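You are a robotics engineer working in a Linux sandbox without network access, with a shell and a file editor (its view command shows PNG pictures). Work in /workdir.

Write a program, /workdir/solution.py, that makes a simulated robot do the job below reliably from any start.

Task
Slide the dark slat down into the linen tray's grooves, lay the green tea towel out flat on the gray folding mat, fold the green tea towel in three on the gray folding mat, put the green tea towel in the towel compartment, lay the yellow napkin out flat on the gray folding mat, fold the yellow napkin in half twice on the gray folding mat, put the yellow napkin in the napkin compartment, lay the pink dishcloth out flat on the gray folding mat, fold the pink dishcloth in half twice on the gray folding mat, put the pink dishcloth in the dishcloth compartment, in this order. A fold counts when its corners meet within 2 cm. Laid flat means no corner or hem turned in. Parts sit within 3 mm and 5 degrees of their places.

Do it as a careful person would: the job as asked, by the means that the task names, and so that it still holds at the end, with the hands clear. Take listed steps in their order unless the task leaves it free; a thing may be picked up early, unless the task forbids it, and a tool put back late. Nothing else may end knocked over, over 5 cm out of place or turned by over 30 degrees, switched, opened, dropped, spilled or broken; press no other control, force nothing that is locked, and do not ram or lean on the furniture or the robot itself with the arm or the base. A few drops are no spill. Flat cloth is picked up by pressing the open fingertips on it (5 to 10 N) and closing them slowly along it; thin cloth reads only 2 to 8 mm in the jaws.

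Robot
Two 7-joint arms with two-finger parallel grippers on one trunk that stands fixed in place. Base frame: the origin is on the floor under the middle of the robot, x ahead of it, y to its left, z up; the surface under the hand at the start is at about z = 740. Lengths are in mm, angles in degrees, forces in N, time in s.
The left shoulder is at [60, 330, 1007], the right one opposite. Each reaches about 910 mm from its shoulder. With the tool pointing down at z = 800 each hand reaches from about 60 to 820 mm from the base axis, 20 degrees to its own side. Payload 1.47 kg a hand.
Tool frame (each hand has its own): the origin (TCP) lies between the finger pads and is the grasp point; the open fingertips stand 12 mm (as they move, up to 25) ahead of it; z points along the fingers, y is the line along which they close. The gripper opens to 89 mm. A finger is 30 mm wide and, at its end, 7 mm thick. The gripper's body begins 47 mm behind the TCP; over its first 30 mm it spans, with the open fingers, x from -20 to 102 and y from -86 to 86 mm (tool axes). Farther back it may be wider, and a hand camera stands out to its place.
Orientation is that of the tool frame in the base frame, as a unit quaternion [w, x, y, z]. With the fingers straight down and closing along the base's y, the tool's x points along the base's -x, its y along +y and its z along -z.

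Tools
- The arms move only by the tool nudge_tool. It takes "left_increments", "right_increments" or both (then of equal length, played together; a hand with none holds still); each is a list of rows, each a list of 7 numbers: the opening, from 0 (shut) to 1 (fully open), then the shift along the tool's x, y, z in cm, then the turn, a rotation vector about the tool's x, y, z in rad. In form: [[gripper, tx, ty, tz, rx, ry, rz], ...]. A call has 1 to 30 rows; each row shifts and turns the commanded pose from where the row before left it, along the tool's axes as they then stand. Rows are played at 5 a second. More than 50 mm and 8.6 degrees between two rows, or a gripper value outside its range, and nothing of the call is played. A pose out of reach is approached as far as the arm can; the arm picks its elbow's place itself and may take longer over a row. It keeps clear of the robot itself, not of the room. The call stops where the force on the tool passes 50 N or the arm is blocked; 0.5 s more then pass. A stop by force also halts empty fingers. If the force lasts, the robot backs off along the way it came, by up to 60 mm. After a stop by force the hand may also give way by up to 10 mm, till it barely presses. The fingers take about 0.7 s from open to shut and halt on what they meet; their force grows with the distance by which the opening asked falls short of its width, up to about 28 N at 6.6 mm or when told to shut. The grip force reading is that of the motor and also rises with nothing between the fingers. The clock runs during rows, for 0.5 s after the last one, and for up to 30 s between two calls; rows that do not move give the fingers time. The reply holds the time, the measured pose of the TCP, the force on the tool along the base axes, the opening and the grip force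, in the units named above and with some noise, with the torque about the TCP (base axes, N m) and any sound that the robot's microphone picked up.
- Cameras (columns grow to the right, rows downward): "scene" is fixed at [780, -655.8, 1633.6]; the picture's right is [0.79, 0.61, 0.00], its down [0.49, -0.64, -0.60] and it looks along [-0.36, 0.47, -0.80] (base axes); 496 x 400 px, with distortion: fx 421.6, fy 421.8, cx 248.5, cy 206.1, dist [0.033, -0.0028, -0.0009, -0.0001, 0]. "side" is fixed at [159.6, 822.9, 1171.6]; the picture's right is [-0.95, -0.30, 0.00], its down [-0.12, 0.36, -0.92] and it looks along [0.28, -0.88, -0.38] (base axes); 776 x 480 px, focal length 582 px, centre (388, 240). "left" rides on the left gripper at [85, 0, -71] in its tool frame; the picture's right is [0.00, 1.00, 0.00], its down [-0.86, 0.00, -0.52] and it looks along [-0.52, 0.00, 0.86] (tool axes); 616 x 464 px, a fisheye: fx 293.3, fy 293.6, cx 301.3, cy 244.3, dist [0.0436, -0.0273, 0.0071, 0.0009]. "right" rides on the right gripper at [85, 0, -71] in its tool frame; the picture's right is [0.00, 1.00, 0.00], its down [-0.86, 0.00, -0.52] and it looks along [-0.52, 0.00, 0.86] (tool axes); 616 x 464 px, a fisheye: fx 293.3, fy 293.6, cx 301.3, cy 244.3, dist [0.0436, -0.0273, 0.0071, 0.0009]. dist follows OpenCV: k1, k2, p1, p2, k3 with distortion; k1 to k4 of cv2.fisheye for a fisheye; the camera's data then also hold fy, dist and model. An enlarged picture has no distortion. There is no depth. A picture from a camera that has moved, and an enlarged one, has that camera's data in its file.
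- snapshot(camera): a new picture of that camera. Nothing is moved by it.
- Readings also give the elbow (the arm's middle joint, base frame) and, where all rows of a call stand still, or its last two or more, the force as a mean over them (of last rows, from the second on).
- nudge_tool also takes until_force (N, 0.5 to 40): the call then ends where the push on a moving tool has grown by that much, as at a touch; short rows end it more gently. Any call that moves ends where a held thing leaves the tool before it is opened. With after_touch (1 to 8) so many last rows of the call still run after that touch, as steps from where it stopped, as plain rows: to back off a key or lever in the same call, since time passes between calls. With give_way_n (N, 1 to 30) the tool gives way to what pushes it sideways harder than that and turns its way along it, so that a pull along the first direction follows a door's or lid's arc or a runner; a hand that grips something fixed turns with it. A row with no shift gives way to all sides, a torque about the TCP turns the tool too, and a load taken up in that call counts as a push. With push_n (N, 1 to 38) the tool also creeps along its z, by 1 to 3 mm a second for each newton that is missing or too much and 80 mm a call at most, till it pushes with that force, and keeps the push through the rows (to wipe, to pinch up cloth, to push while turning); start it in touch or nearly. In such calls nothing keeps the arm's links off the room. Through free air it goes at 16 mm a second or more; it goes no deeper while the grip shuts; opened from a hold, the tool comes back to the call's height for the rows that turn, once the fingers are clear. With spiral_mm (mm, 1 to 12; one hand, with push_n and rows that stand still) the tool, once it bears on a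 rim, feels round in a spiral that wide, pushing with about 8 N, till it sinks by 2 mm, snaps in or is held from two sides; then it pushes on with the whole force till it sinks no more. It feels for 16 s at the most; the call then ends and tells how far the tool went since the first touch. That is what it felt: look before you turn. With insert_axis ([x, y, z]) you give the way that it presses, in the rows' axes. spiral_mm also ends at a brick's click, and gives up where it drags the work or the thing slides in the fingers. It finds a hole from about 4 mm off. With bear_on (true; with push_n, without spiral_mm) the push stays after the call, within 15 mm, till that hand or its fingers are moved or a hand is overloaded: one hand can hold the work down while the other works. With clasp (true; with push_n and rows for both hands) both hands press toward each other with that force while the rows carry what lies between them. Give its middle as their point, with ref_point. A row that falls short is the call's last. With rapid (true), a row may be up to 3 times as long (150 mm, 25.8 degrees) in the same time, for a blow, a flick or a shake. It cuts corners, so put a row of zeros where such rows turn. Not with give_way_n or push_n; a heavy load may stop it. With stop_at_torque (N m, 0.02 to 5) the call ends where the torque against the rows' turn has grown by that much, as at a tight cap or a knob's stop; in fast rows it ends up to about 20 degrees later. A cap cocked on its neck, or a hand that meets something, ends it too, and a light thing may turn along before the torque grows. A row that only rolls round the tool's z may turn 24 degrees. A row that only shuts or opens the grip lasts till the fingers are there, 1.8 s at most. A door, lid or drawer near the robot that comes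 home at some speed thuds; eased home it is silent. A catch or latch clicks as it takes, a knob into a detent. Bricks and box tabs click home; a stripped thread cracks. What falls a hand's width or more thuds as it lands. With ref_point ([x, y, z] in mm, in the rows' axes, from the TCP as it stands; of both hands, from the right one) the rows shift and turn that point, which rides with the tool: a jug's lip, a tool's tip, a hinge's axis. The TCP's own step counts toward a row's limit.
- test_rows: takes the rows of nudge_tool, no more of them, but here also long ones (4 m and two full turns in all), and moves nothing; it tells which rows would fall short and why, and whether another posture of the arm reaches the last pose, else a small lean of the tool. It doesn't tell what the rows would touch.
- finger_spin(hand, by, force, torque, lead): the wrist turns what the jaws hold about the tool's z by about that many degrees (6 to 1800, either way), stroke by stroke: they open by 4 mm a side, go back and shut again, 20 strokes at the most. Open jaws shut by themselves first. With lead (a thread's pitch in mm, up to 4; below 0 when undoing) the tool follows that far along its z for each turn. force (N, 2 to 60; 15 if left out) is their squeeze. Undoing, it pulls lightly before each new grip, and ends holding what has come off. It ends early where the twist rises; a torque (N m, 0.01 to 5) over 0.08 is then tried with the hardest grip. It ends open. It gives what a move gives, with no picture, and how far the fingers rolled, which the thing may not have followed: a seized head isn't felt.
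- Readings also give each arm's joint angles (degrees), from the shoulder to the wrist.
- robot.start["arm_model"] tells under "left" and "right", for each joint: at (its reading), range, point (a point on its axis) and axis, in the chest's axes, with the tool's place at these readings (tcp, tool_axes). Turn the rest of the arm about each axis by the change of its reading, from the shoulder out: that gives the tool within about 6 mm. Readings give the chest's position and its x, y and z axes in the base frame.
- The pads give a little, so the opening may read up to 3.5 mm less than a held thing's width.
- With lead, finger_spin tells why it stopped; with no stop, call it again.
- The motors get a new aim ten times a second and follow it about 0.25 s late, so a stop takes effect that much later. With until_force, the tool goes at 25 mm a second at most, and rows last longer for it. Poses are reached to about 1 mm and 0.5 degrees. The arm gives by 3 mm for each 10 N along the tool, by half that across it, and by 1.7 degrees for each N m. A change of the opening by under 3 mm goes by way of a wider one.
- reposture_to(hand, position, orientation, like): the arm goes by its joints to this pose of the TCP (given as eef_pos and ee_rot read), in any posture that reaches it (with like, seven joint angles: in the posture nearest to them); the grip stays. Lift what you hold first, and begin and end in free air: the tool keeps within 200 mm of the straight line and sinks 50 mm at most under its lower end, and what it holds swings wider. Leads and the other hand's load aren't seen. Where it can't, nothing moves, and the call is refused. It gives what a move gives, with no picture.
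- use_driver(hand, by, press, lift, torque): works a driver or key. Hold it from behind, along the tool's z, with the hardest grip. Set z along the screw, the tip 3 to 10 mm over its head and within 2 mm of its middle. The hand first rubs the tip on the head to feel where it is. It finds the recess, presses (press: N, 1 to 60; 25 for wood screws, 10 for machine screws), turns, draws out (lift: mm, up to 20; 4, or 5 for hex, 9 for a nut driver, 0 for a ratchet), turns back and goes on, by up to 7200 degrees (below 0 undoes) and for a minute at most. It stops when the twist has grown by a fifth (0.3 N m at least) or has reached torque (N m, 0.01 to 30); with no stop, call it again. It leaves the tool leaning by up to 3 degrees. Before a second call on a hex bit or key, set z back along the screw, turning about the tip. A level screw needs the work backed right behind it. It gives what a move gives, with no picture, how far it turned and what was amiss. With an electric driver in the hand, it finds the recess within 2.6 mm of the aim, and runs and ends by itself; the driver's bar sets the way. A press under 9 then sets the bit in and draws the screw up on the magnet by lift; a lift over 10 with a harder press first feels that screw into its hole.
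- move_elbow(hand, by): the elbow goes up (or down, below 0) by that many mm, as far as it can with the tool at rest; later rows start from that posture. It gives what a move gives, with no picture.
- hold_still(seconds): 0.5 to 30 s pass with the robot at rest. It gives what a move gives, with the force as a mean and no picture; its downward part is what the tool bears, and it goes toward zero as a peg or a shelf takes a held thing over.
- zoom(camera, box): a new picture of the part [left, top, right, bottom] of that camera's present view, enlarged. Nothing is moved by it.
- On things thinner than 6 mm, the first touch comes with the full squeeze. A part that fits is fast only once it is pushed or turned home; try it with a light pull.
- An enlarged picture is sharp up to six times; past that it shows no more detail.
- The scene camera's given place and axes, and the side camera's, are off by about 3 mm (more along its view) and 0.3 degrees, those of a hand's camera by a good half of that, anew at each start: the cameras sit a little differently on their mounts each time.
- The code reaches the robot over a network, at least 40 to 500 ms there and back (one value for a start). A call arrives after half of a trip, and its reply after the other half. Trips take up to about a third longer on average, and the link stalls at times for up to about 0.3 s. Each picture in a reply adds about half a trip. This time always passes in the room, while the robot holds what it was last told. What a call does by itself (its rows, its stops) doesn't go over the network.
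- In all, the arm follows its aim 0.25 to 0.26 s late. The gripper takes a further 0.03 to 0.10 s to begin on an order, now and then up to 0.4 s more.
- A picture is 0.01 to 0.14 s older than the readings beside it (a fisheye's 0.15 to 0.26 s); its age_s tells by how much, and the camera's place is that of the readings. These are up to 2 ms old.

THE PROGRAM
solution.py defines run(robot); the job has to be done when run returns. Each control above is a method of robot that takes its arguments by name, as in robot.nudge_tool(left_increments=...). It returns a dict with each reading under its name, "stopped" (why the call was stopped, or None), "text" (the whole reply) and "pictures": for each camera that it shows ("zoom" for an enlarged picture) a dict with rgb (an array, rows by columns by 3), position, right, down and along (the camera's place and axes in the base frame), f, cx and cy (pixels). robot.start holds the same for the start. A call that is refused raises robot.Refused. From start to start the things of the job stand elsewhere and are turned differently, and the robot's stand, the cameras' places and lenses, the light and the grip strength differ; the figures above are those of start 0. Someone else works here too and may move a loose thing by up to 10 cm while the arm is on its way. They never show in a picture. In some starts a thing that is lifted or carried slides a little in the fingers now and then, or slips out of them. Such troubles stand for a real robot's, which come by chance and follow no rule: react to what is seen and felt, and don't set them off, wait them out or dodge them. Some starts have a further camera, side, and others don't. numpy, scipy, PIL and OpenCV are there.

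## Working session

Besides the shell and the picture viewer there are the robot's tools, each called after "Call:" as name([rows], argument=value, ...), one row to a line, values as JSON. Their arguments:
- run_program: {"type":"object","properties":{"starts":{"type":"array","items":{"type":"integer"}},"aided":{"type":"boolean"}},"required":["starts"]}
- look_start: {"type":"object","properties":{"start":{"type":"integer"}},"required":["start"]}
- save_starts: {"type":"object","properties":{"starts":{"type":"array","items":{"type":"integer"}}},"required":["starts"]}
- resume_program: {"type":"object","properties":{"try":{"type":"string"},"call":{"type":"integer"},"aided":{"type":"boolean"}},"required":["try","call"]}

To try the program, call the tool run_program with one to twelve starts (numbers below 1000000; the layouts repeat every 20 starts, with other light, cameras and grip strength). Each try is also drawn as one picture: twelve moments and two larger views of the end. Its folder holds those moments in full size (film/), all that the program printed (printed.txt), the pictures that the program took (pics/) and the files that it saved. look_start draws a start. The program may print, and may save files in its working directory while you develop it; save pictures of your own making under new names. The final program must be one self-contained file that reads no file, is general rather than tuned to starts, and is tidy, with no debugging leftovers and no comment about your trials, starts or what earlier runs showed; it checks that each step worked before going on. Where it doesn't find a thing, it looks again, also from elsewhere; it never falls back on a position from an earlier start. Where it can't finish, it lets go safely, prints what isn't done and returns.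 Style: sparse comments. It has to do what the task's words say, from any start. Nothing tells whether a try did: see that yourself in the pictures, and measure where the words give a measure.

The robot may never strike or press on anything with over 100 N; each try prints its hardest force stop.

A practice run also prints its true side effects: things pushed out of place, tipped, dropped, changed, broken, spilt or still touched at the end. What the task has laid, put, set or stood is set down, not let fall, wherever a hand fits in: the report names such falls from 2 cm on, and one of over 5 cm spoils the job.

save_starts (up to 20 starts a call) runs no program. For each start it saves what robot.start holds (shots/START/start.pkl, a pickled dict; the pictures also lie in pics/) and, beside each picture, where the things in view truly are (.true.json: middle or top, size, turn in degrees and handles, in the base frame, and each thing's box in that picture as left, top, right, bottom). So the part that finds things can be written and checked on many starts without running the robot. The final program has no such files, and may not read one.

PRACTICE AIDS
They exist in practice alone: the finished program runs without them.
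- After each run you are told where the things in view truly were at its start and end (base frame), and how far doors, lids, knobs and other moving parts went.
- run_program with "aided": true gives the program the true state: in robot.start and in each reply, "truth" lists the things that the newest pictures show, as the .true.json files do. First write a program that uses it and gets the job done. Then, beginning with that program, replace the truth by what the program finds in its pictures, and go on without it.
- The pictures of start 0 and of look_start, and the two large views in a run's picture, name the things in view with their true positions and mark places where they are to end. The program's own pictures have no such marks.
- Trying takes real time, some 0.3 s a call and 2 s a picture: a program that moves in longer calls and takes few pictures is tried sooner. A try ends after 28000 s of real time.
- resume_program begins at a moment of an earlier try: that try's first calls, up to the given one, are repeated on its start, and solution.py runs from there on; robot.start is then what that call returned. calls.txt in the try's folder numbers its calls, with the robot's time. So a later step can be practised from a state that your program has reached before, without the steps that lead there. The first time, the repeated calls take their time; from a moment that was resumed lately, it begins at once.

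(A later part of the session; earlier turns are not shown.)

Call:
run_program(starts=[53,54,55,56,57,58,59,60,61,62,63,64])

```text
start 53: the program ran to its end; ended at 2514 s after 1066 calls; force stops 2, the hardest at 50 N; side effects: none; picture: runs/045_start53/film.png
truly, at the start (base frame, mm): dark slat middle [498.0, -494.0, 773.0], turned 18.0 degrees; green tea towel middle [374.0, -418.0, 758.0]; gray folding mat top [401.0, -70.0, 743.0], turned -90.0 degrees; towel compartment top [652.0, -314.0, 746.0], turned -90.0 degrees; yellow napkin middle [387.0, 293.0, 759.0]; napkin compartment top [652.0, -53.0, 746.0], turned -90.0 degrees; pink dishcloth middle [540.0, 346.0, 756.0]; dishcloth compartment top [652.0, 131.0, 746.0], turned -90.0 degrees; linen tray middle [652.0, -130.0, 761.0], turned -90.0 degrees; slat stand middle [498.0, -494.0, 751.0], turned 18.0 degrees
truly, at the end (base frame, mm): dark slat middle [653.0, 39.0, 771.0], turned 90.0 degrees; green tea towel middle [391.0, -33.0, 746.0]; gray folding mat top [401.0, -70.0, 743.0], turned -90.0 degrees; towel compartment top [652.0, -314.0, 746.0], turned -90.0 degrees; yellow napkin middle [384.0, 293.0, 759.0]; napkin compartment top [652.0, -53.0, 746.0], turned -90.0 degrees; pink dishcloth middle [540.0, 346.0, 756.0]; dishcloth compartment top [652.0, 131.0, 746.0], turned -90.0 degrees; slat stand middle [501.0, -493.0, 751.0], turned 18.0 degrees; linen tray middle [652.0, -130.0, 761.0], turned -90.0 degrees
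84 done  the grooves
529 green stopped in row 7 (left hand): the force on the tool passed its limit a
1202 green stopped in row 4 (left hand): the force on the tool passed its limit a
1776 green the cloth slipped out
Not done: folding and putting away the green tea towel
Not done: folding and putting away the yellow napkin
Not done: folding and putting away the pink dishcloth
Not done: the last look at the tray

start 54: the program ran to its end; ended at 2506 s after 1178 calls; force stops 2, the hardest at 50 N; side effects: none; picture: runs/045_start54/film.png
truly, at the start (base frame, mm): dark slat middle [489.0, -424.0, 773.0], turned 16.0 degrees; green tea towel middle [374.0, -418.0, 758.0]; gray folding mat top [401.0, -70.0, 743.0], turned -90.0 degrees; towel compartment top [652.0, -314.0, 746.0], turned -90.0 degrees; yellow napkin middle [387.0, 293.0, 759.0]; napkin compartment top [652.0, -53.0, 746.0], turned -90.0 degrees; pink dishcloth middle [540.0, 346.0, 756.0]; dishcloth compartment top [652.0, 131.0, 746.0], turned -90.0 degrees; linen tray middle [652.0, -130.0, 761.0], turned -90.0 degrees; slat stand middle [489.0, -424.0, 751.0], turned 16.0 degrees
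truly, at the end (base frame, mm): dark slat middle [652.0, 40.0, 771.0], turned 90.0 degrees; green tea towel middle [644.0, -316.0, 751.0]; gray folding mat top [401.0, -70.0, 743.0], turned -90.0 degrees; towel compartment top [652.0, -314.0, 746.0], turned -90.0 degrees; yellow napkin middle [397.0, -18.0, 745.0]; napkin compartment top [652.0, -53.0, 746.0], turned -90.0 degrees; pink dishcloth middle [541.0, 347.0, 756.0]; dishcloth compartment top [652.0, 131.0, 746.0], turned -90.0 degrees; slat stand middle [492.0, -423.0, 751.0], turned 16.0 degrees; linen tray middle [652.0, -130.0, 761.0], turned -90.0 degrees
54 done  the grooves
226 done en tea towel
311 yellow stopped in row 4 (left hand): the force on the tool passed its limit a
1131 yellow the fingers closed on nothing
1876 yellow stopped in row 11 (left hand): the held thing left the tool; the comma
2458 yellow stopped in row 6 (right hand): the force on the tool passed its limit 
Not done: folding and putting away the yellow napkin
Not done: folding and putting away the pink dishcloth
Not done: the last look at the tray

start 55: the program ran to its end; ended at 2523 s after 1194 calls; force stops 2, the hardest at 50 N; side effects: none; picture: runs/045_start55/film.png
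truly, at the start (base frame, mm): dark slat middle [489.0, -475.0, 773.0], turned 33.0 degrees; green tea towel middle [374.0, -418.0, 758.0]; gray folding mat top [401.0, -70.0, 743.0], turned -90.0 degrees; towel compartment top [652.0, -314.0, 746.0], turned -90.0 degrees; yellow napkin middle [387.0, 293.0, 759.0]; napkin compartment top [652.0, -53.0, 746.0], turned -90.0 degrees; pink dishcloth middle [540.0, 346.0, 756.0]; dishcloth compartment top [652.0, 131.0, 746.0], turned -90.0 degrees; slat stand middle [489.0, -475.0, 751.0], turned 33.0 degrees; linen tray middle [652.0, -130.0, 761.0], turned -90.0 degrees
truly, at the end (base frame, mm): dark slat middle [653.0, 40.0, 771.0], turned 90.0 degrees; green tea towel middle [646.0, -305.0, 752.0]; gray folding mat top [401.0, -70.0, 743.0], turned -90.0 degrees; towel compartment top [652.0, -314.0, 746.0], turned -90.0 degrees; yellow napkin middle [650.0, -49.0, 751.0]; napkin compartment top [652.0, -53.0, 746.0], turned -90.0 degrees; pink dishcloth middle [396.0, 10.0, 751.0]; dishcloth compartment top [652.0, 131.0, 746.0], turned -90.0 degrees; slat stand middle [491.0, -474.0, 751.0], turned 33.0 degrees; linen tray middle [652.0, -130.0, 761.0], turned -90.0 degrees
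54 done  the grooves
308 done en tea towel
585 yellow stopped in row 4 (right hand): the force on the tool passed its limit 
954 yellow stopped in row 4 (right hand): the force on the tool passed its limit 
1224 yellow stopped in row 10 (left hand): the held thing left the tool; the comma
1514 done ellow napkin
2004 pink a hand could not get to its place
Not done: folding and putting away the pink dishcloth
Not done: the last look at the tray

start 56: the program ran to its end; ended at 2266 s after 1110 calls; force stops 2, the hardest at 50 N; side effects: none; picture: runs/045_start56/film.png
truly, at the start (base frame, mm): dark slat middle [489.0, -473.0, 773.0], turned -27.0 degrees; green tea towel middle [374.0, -418.0, 758.0]; gray folding mat top [401.0, -70.0, 743.0], turned -90.0 degrees; towel compartment top [652.0, -314.0, 746.0], turned -90.0 degrees; yellow napkin middle [387.0, 293.0, 759.0]; napkin compartment top [652.0, -53.0, 746.0], turned -90.0 degrees; pink dishcloth middle [540.0, 346.0, 756.0]; dishcloth compartment top [652.0, 131.0, 746.0], turned -90.0 degrees; linen tray middle [652.0, -130.0, 761.0], turned -90.0 degrees; slat stand middle [489.0, -473.0, 751.0], turned -27.0 degrees
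truly, at the end (base frame, mm): dark slat middle [653.0, 39.0, 771.0], turned -90.0 degrees; green tea towel middle [401.0, -36.0, 746.0]; gray folding mat top [401.0, -70.0, 743.0], turned -90.0 degrees; towel compartment top [652.0, -314.0, 746.0], turned -90.0 degrees; yellow napkin middle [385.0, 294.0, 758.0]; napkin compartment top [652.0, -53.0, 746.0], turned -90.0 degrees; pink dishcloth middle [540.0, 346.0, 756.0]; dishcloth compartment top [652.0, 131.0, 746.0], turned -90.0 degrees; slat stand middle [489.0, -474.0, 751.0], turned -27.0 degrees; linen tray middle [652.0, -130.0, 761.0], turned -90.0 degrees
58 done  the grooves
814 green the cloth slipped out
1272 green stopped in row 4 (left hand): the force on the tool passed its limit a
1765 green stopped in row 4 (left hand): the force on the tool passed its limit a
Not done: folding and putting away the green tea towel
Not done: folding and putting away the yellow napkin
Not done: folding and putting away the pink dishcloth
Not done: the last look at the tray

start 57: the program ran to its end; ended at 133 s after 95 calls; force stops 0; side effects: none; picture: runs/045_start57/film.png
truly, at the start (base frame, mm): dark slat middle [499.0, -447.0, 773.0], turned 1.0 degrees; green tea towel middle [374.0, -418.0, 758.0]; gray folding mat top [401.0, -70.0, 743.0], turned -90.0 degrees; towel compartment top [652.0, -314.0, 746.0], turned -90.0 degrees; yellow napkin middle [387.0, 293.0, 759.0]; napkin compartment top [652.0, -53.0, 746.0], turned -90.0 degrees; pink dishcloth middle [540.0, 346.0, 756.0]; dishcloth compartment top [652.0, 131.0, 746.0], turned -90.0 degrees; linen tray middle [652.0, -130.0, 761.0], turned -90.0 degrees; slat stand middle [499.0, -447.0, 751.0],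 turned 1.0 degrees
truly, at the end (base frame, mm): dark slat middle [652.0, 40.0, 771.0], turned 90.0 degrees; green tea towel middle [320.0, -456.0, 755.0]; gray folding mat top [401.0, -70.0, 743.0], turned -90.0 degrees; towel compartment top [652.0, -314.0, 746.0], turned -90.0 degrees; yellow napkin middle [387.0, 293.0, 759.0]; napkin compartment top [652.0, -53.0, 746.0], turned -90.0 degrees; pink dishcloth middle [540.0, 346.0, 756.0]; dishcloth compartment top [652.0, 131.0, 746.0], turned -90.0 degrees; slat stand middle [501.0, -447.0, 751.0], turned 1.0 degrees
55 done  the grooves
73 green stopped in row 4 (right hand): the held thing left the tool; the comma
90 green a hand could not get to its place
98 green a hand could not get to its place
107 green a hand could not get to its place
115 green a hand could not get to its place
124 green a hand could not get to its place
Not done: folding and putting away the green tea towel
Not done: folding and putting away the yellow napkin
Not done: folding and putting away the pink dishcloth
Not done: the last look at the tray

start 58: the program ran to its end; ended at 2517 s after 1058 calls; force stops 0; side effects: none; picture: runs/045_start58/film.png
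truly, at the start (base frame, mm): dark slat middle [465.0, -496.0, 773.0], turned 4.0 degrees; green tea towel middle [374.0, -418.0, 758.0]; gray folding mat top [401.0, -70.0, 743.0], turned -90.0 degrees; towel compartment top [652.0, -314.0, 746.0], turned -90.0 degrees; yellow napkin middle [387.0, 293.0, 759.0]; napkin compartment top [652.0, -53.0, 746.0], turned -90.0 degrees; pink dishcloth middle [540.0, 346.0, 756.0]; dishcloth compartment top [652.0, 131.0, 746.0], turned -90.0 degrees; linen tray middle [652.0, -130.0, 761.0], turned -90.0 degrees; slat stand middle [465.0, -496.0, 751.0], turned 4.0 degrees
truly, at the end (base frame, mm): dark slat middle [652.0, 40.0, 771.0], turned 90.0 degrees; green tea towel middle [655.0, -316.0, 752.0]; gray folding mat top [401.0, -70.0, 743.0], turned -90.0 degrees; towel compartment top [652.0, -314.0, 746.0], turned -90.0 degrees; yellow napkin middle [390.0, -158.0, 752.0]; napkin compartment top [652.0, -53.0, 746.0], turned -90.0 degrees; pink dishcloth middle [541.0, 347.0, 755.0]; dishcloth compartment top [652.0, 131.0, 746.0], turned -90.0 degrees; slat stand middle [466.0, -496.0, 751.0], turned 4.0 degrees; linen tray middle [652.0, -130.0, 761.0], turned -90.0 degrees
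63 done  the grooves
1196 green the cloth slipped out
1666 done en tea towel
2362 yellow a hand could not get to its place
Not done: folding and putting away the yellow napkin
Not done: folding and putting away the pink dishcloth
Not done: the last look at the tray

start 59: the program ran to its end; ended at 2363 s after 1129 calls; force stops 1, the hardest at 50 N; side effects: none; picture: runs/045_start59/film.png
truly, at the start (base frame, mm): dark slat middle [493.0, -455.0, 773.0], turned 24.0 degrees; green tea towel middle [374.0, -418.0, 758.0]; gray folding mat top [401.0, -70.0, 743.0], turned -90.0 degrees; towel compartment top [652.0, -314.0, 746.0], turned -90.0 degrees; yellow napkin middle [387.0, 293.0, 759.0]; napkin compartment top [652.0, -53.0, 746.0], turned -90.0 degrees; pink dishcloth middle [540.0, 346.0, 756.0]; dishcloth compartment top [652.0, 131.0, 746.0], turned -90.0 degrees; linen tray middle [652.0, -130.0, 761.0], turned -90.0 degrees
truly, at the end (base frame, mm): dark slat middle [652.0, 39.0, 771.0], turned 90.0 degrees; green tea towel middle [398.0, -42.0, 746.0]; gray folding mat top [401.0, -70.0, 743.0], turned -90.0 degrees; towel compartment top [652.0, -314.0, 746.0], turned -90.0 degrees; yellow napkin middle [387.0, 293.0, 759.0]; napkin compartment top [652.0, -53.0, 746.0], turned -90.0 degrees; pink dishcloth middle [540.0, 346.0, 756.0]; dishcloth compartment top [652.0, 131.0, 746.0], turned -90.0 degrees; slat stand middle [495.0, -454.0, 751.0], turned 24.0 degrees; linen tray middle [652.0, -130.0, 761.0], turned -90.0 degrees
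66 done  the grooves
1986 green stopped in row 4 (left hand): the force on the tool passed its limit a
Not done: folding and putting away the green tea towel
Not done: folding and putting away the yellow napkin
Not done: folding and putting away the pink dishcloth
Not done: the last look at the tray

start 60: the program ran to its end; ended at 2434 s after 1238 calls; force stops 3, the hardest at 50 N; side effects: none; picture: runs/045_start60/film.png
truly, at the start (base frame, mm): dark slat middle [469.0, -489.0, 773.0], turned -6.0 degrees; green tea towel middle [374.0, -418.0, 758.0]; gray folding mat top [401.0, -70.0, 743.0], turned -90.0 degrees; towel compartment top [652.0, -314.0, 746.0], turned -90.0 degrees; yellow napkin middle [387.0, 293.0, 759.0]; napkin compartment top [652.0, -53.0, 746.0], turned -90.0 degrees; pink dishcloth middle [540.0, 346.0, 756.0]; dishcloth compartment top [652.0, 131.0, 746.0], turned -90.0 degrees; linen tray middle [652.0, -130.0, 761.0], turned -90.0 degrees; slat stand middle [469.0, -489.0, 751.0], turned -6.0 degrees
truly, at the end (base frame, mm): dark slat middle [652.0, 40.0, 771.0], turned 90.0 degrees; green tea towel middle [648.0, -311.0, 751.0]; gray folding mat top [401.0, -70.0, 743.0], turned -90.0 degrees; towel compartment top [652.0, -314.0, 746.0], turned -90.0 degrees; yellow napkin middle [662.0, -56.0, 754.0]; napkin compartment top [652.0, -53.0, 746.0], turned -90.0 degrees; pink dishcloth middle [664.0, 131.0, 752.0]; dishcloth compartment top [652.0, 131.0, 746.0], turned -90.0 degrees; slat stand middle [471.0, -489.0, 751.0], turned -6.0 degrees; linen tray middle [652.0, -130.0, 761.0], turned -90.0 degrees
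49 done  the grooves
227 done en tea towel
1465 done ellow napkin
1542 pink stopped in row 6 (left hand): the force on the tool passed its limit a
1664 pink stopped in row 6 (left hand): the force on the tool passed its limit a
1789 pink a hand could not get to its place
1996 pink stopped in row 4 (left hand): the force on the tool passed its limit a
2426 done nk dishcloth
2430 done  at the tray

start 61: the program ran to its end; ended at 2463 s after 1058 calls; force stops 2, the hardest at 50 N; side effects: none; picture: runs/045_start61/film.png
truly, at the start (base frame, mm): dark slat middle [500.0, -452.0, 773.0], turned 17.0 degrees; green tea towel middle [374.0, -418.0, 758.0]; gray folding mat top [401.0, -70.0, 743.0], turned -90.0 degrees; towel compartment top [652.0, -314.0, 746.0], turned -90.0 degrees; yellow napkin middle [387.0, 293.0, 759.0]; napkin compartment top [652.0, -53.0, 746.0], turned -90.0 degrees; pink dishcloth middle [540.0, 346.0, 756.0]; dishcloth compartment top [652.0, 131.0, 746.0], turned -90.0 degrees; linen tray middle [652.0, -130.0, 761.0], turned -90.0 degrees; slat stand middle [500.0, -452.0, 751.0], turned 17.0 degrees
truly, at the end (base frame, mm): dark slat middle [652.0, 40.0, 771.0], turned 90.0 degrees; green tea towel middle [397.0, -45.0, 746.0]; gray folding mat top [401.0, -70.0, 743.0], turned -90.0 degrees; towel compartment top [652.0, -314.0, 746.0], turned -90.0 degrees; yellow napkin middle [390.0, 294.0, 758.0]; napkin compartment top [652.0, -53.0, 746.0], turned -90.0 degrees; pink dishcloth middle [540.0, 346.0, 756.0]; dishcloth compartment top [652.0, 131.0, 746.0], turned -90.0 degrees; slat stand middle [504.0, -451.0, 751.0], turned 17.0 degrees; linen tray middle [652.0, -130.0, 761.0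], turned -90.0 degrees
58 done  the grooves
1215 green stopped in row 4 (left hand): the force on the tool passed its limit a
1943 green the cloth slipped out
2042 green stopped in row 2 (left hand): the force on the tool passed its limit a
Not done: folding and putting away the green tea towel
Not done: folding and putting away the yellow napkin
Not done: folding and putting away the pink dishcloth
Not done: the last look at the tray

start 62: the program ran to its end; ended at 2508 s after 1181 calls; force stops 1, the hardest at 50 N; side effects: none; picture: runs/045_start62/film.png
truly, at the start (base frame, mm): dark slat middle [499.0, -445.0, 773.0], turned -2.0 degrees; green tea towel middle [374.0, -418.0, 758.0]; gray folding mat top [401.0, -70.0, 743.0], turned -90.0 degrees; towel compartment top [652.0, -314.0, 746.0], turned -90.0 degrees; yellow napkin middle [387.0, 293.0, 759.0]; napkin compartment top [652.0, -53.0, 746.0], turned -90.0 degrees; pink dishcloth middle [541.0, 346.0, 756.0]; dishcloth compartment top [652.0, 131.0, 746.0], turned -90.0 degrees; slat stand middle [499.0, -445.0, 751.0], turned -2.0 degrees; linen tray middle [652.0, -130.0, 761.0], turned -90.0 degrees
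truly, at the end (base frame, mm): dark slat middle [650.0, 38.0, 771.0], turned 90.0 degrees; green tea towel middle [658.0, -317.0, 750.0]; gray folding mat top [401.0, -70.0, 743.0], turned -90.0 degrees; towel compartment top [651.0, -314.0, 746.0], turned -90.0 degrees; yellow napkin middle [392.0, -23.0, 745.0]; napkin compartment top [651.0, -53.0, 746.0], turned -90.0 degrees; pink dishcloth middle [541.0, 347.0, 755.0]; dishcloth compartment top [650.0, 131.0, 746.0], turned -90.0 degrees; slat stand middle [497.0, -445.0, 751.0], turned -3.0 degrees; linen tray middle [651.0, -130.0, 761.0], turned -90.0 degrees
74 done  the grooves
244 done en tea towel
749 yellow stopped in row 6 (left hand): the force on the tool passed its limit a
1123 yellow the cloth slipped out
1538 yellow the fingers closed on nothing
Not done: folding and putting away the yellow napkin
Not done: folding and putting away the pink dishcloth
Not done: the last look at the tray

start 63: the program ran to its end; ended at 2505 s after 1239 calls; force stops 3, the hardest at 50 N; side effects: none; picture: runs/045_start63/film.png
truly, at the start (base frame, mm): dark slat middle [469.0, -459.0, 773.0], turned 10.0 degrees; green tea towel middle [374.0, -418.0, 758.0]; gray folding mat top [401.0, -70.0, 743.0], turned -90.0 degrees; towel compartment top [652.0, -314.0, 746.0], turned -90.0 degrees; yellow napkin middle [387.0, 293.0, 759.0]; napkin compartment top [652.0, -53.0, 746.0], turned -90.0 degrees; pink dishcloth middle [540.0, 346.0, 756.0]; dishcloth compartment top [652.0, 131.0, 746.0], turned -90.0 degrees; slat stand middle [469.0, -459.0, 751.0], turned 10.0 degrees; linen tray middle [652.0, -130.0, 761.0], turned -90.0 degrees
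truly, at the end (base frame, mm): dark slat middle [651.0, 39.0, 771.0], turned 90.0 degrees; green tea towel middle [647.0, -322.0, 750.0]; gray folding mat top [401.0, -70.0, 743.0], turned -90.0 degrees; towel compartment top [652.0, -314.0, 746.0], turned -90.0 degrees; yellow napkin middle [650.0, -54.0, 753.0]; napkin compartment top [652.0, -53.0, 746.0], turned -90.0 degrees; pink dishcloth middle [646.0, 137.0, 753.0]; dishcloth compartment top [652.0, 131.0, 746.0], turned -90.0 degrees; slat stand middle [468.0, -459.0, 751.0], turned 10.0 degrees; linen tray middle [652.0, -130.0, 761.0], turned -90.0 degrees
47 done  the grooves
236 green stopped in row 6 (right hand): the force on the tool passed its limit 
394 done en tea towel
1206 yellow the cloth slipped out
1693 yellow stopped in row 4 (left hand): the force on the tool passed its limit a
1712 yellow stopped in row 5 (right hand): the force on the tool passed its limit 
2122 done ellow napkin
Not done: folding and putting away the pink dishcloth
Not done: the last look at the tray

start 64: the program ran to its end; ended at 2506 s after 1196 calls; force stops 3, the hardest at 50 N; side effects: none; picture: runs/045_start64/film.png
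truly, at the start (base frame, mm): dark slat middle [481.0, -468.0, 773.0], turned -5.0 degrees; green tea towel middle [374.0, -418.0, 758.0]; gray folding mat top [401.0, -70.0, 743.0], turned -90.0 degrees; towel compartment top [652.0, -314.0, 746.0], turned -90.0 degrees; yellow napkin middle [387.0, 293.0, 759.0]; napkin compartment top [652.0, -53.0, 746.0], turned -90.0 degrees; pink dishcloth middle [540.0, 346.0, 756.0]; dishcloth compartment top [652.0, 131.0, 746.0], turned -90.0 degrees; linen tray middle [652.0, -130.0, 761.0], turned -90.0 degrees; slat stand middle [481.0, -468.0, 751.0], turned -5.0 degrees
truly, at the end (base frame, mm): dark slat middle [653.0, 40.0, 771.0], turned 90.0 degrees; green tea towel middle [659.0, -310.0, 751.0]; gray folding mat top [401.0, -70.0, 743.0], turned -90.0 degrees; towel compartment top [652.0, -314.0, 746.0], turned -90.0 degrees; yellow napkin middle [327.0, -18.0, 749.0]; napkin compartment top [652.0, -53.0, 746.0], turned -90.0 degrees; pink dishcloth middle [541.0, 347.0, 756.0]; dishcloth compartment top [652.0, 131.0, 746.0], turned -90.0 degrees; slat stand middle [485.0, -468.0, 751.0], turned -5.0 degrees; linen tray middle [652.0, -130.0, 761.0], turned -90.0 degrees
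101 done  the grooves
341 green stopped in row 4 (left hand): the force on the tool passed its limit a
829 green stopped in row 4 (left hand): the force on the tool passed its limit a
1271 done en tea towel
2223 yellow stopped in row 4 (right hand): the force on the tool passed its limit 
Not done: folding and putting away the yellow napkin
Not done: folding and putting away the pink dishcloth
Not done: the last look at the tray
```

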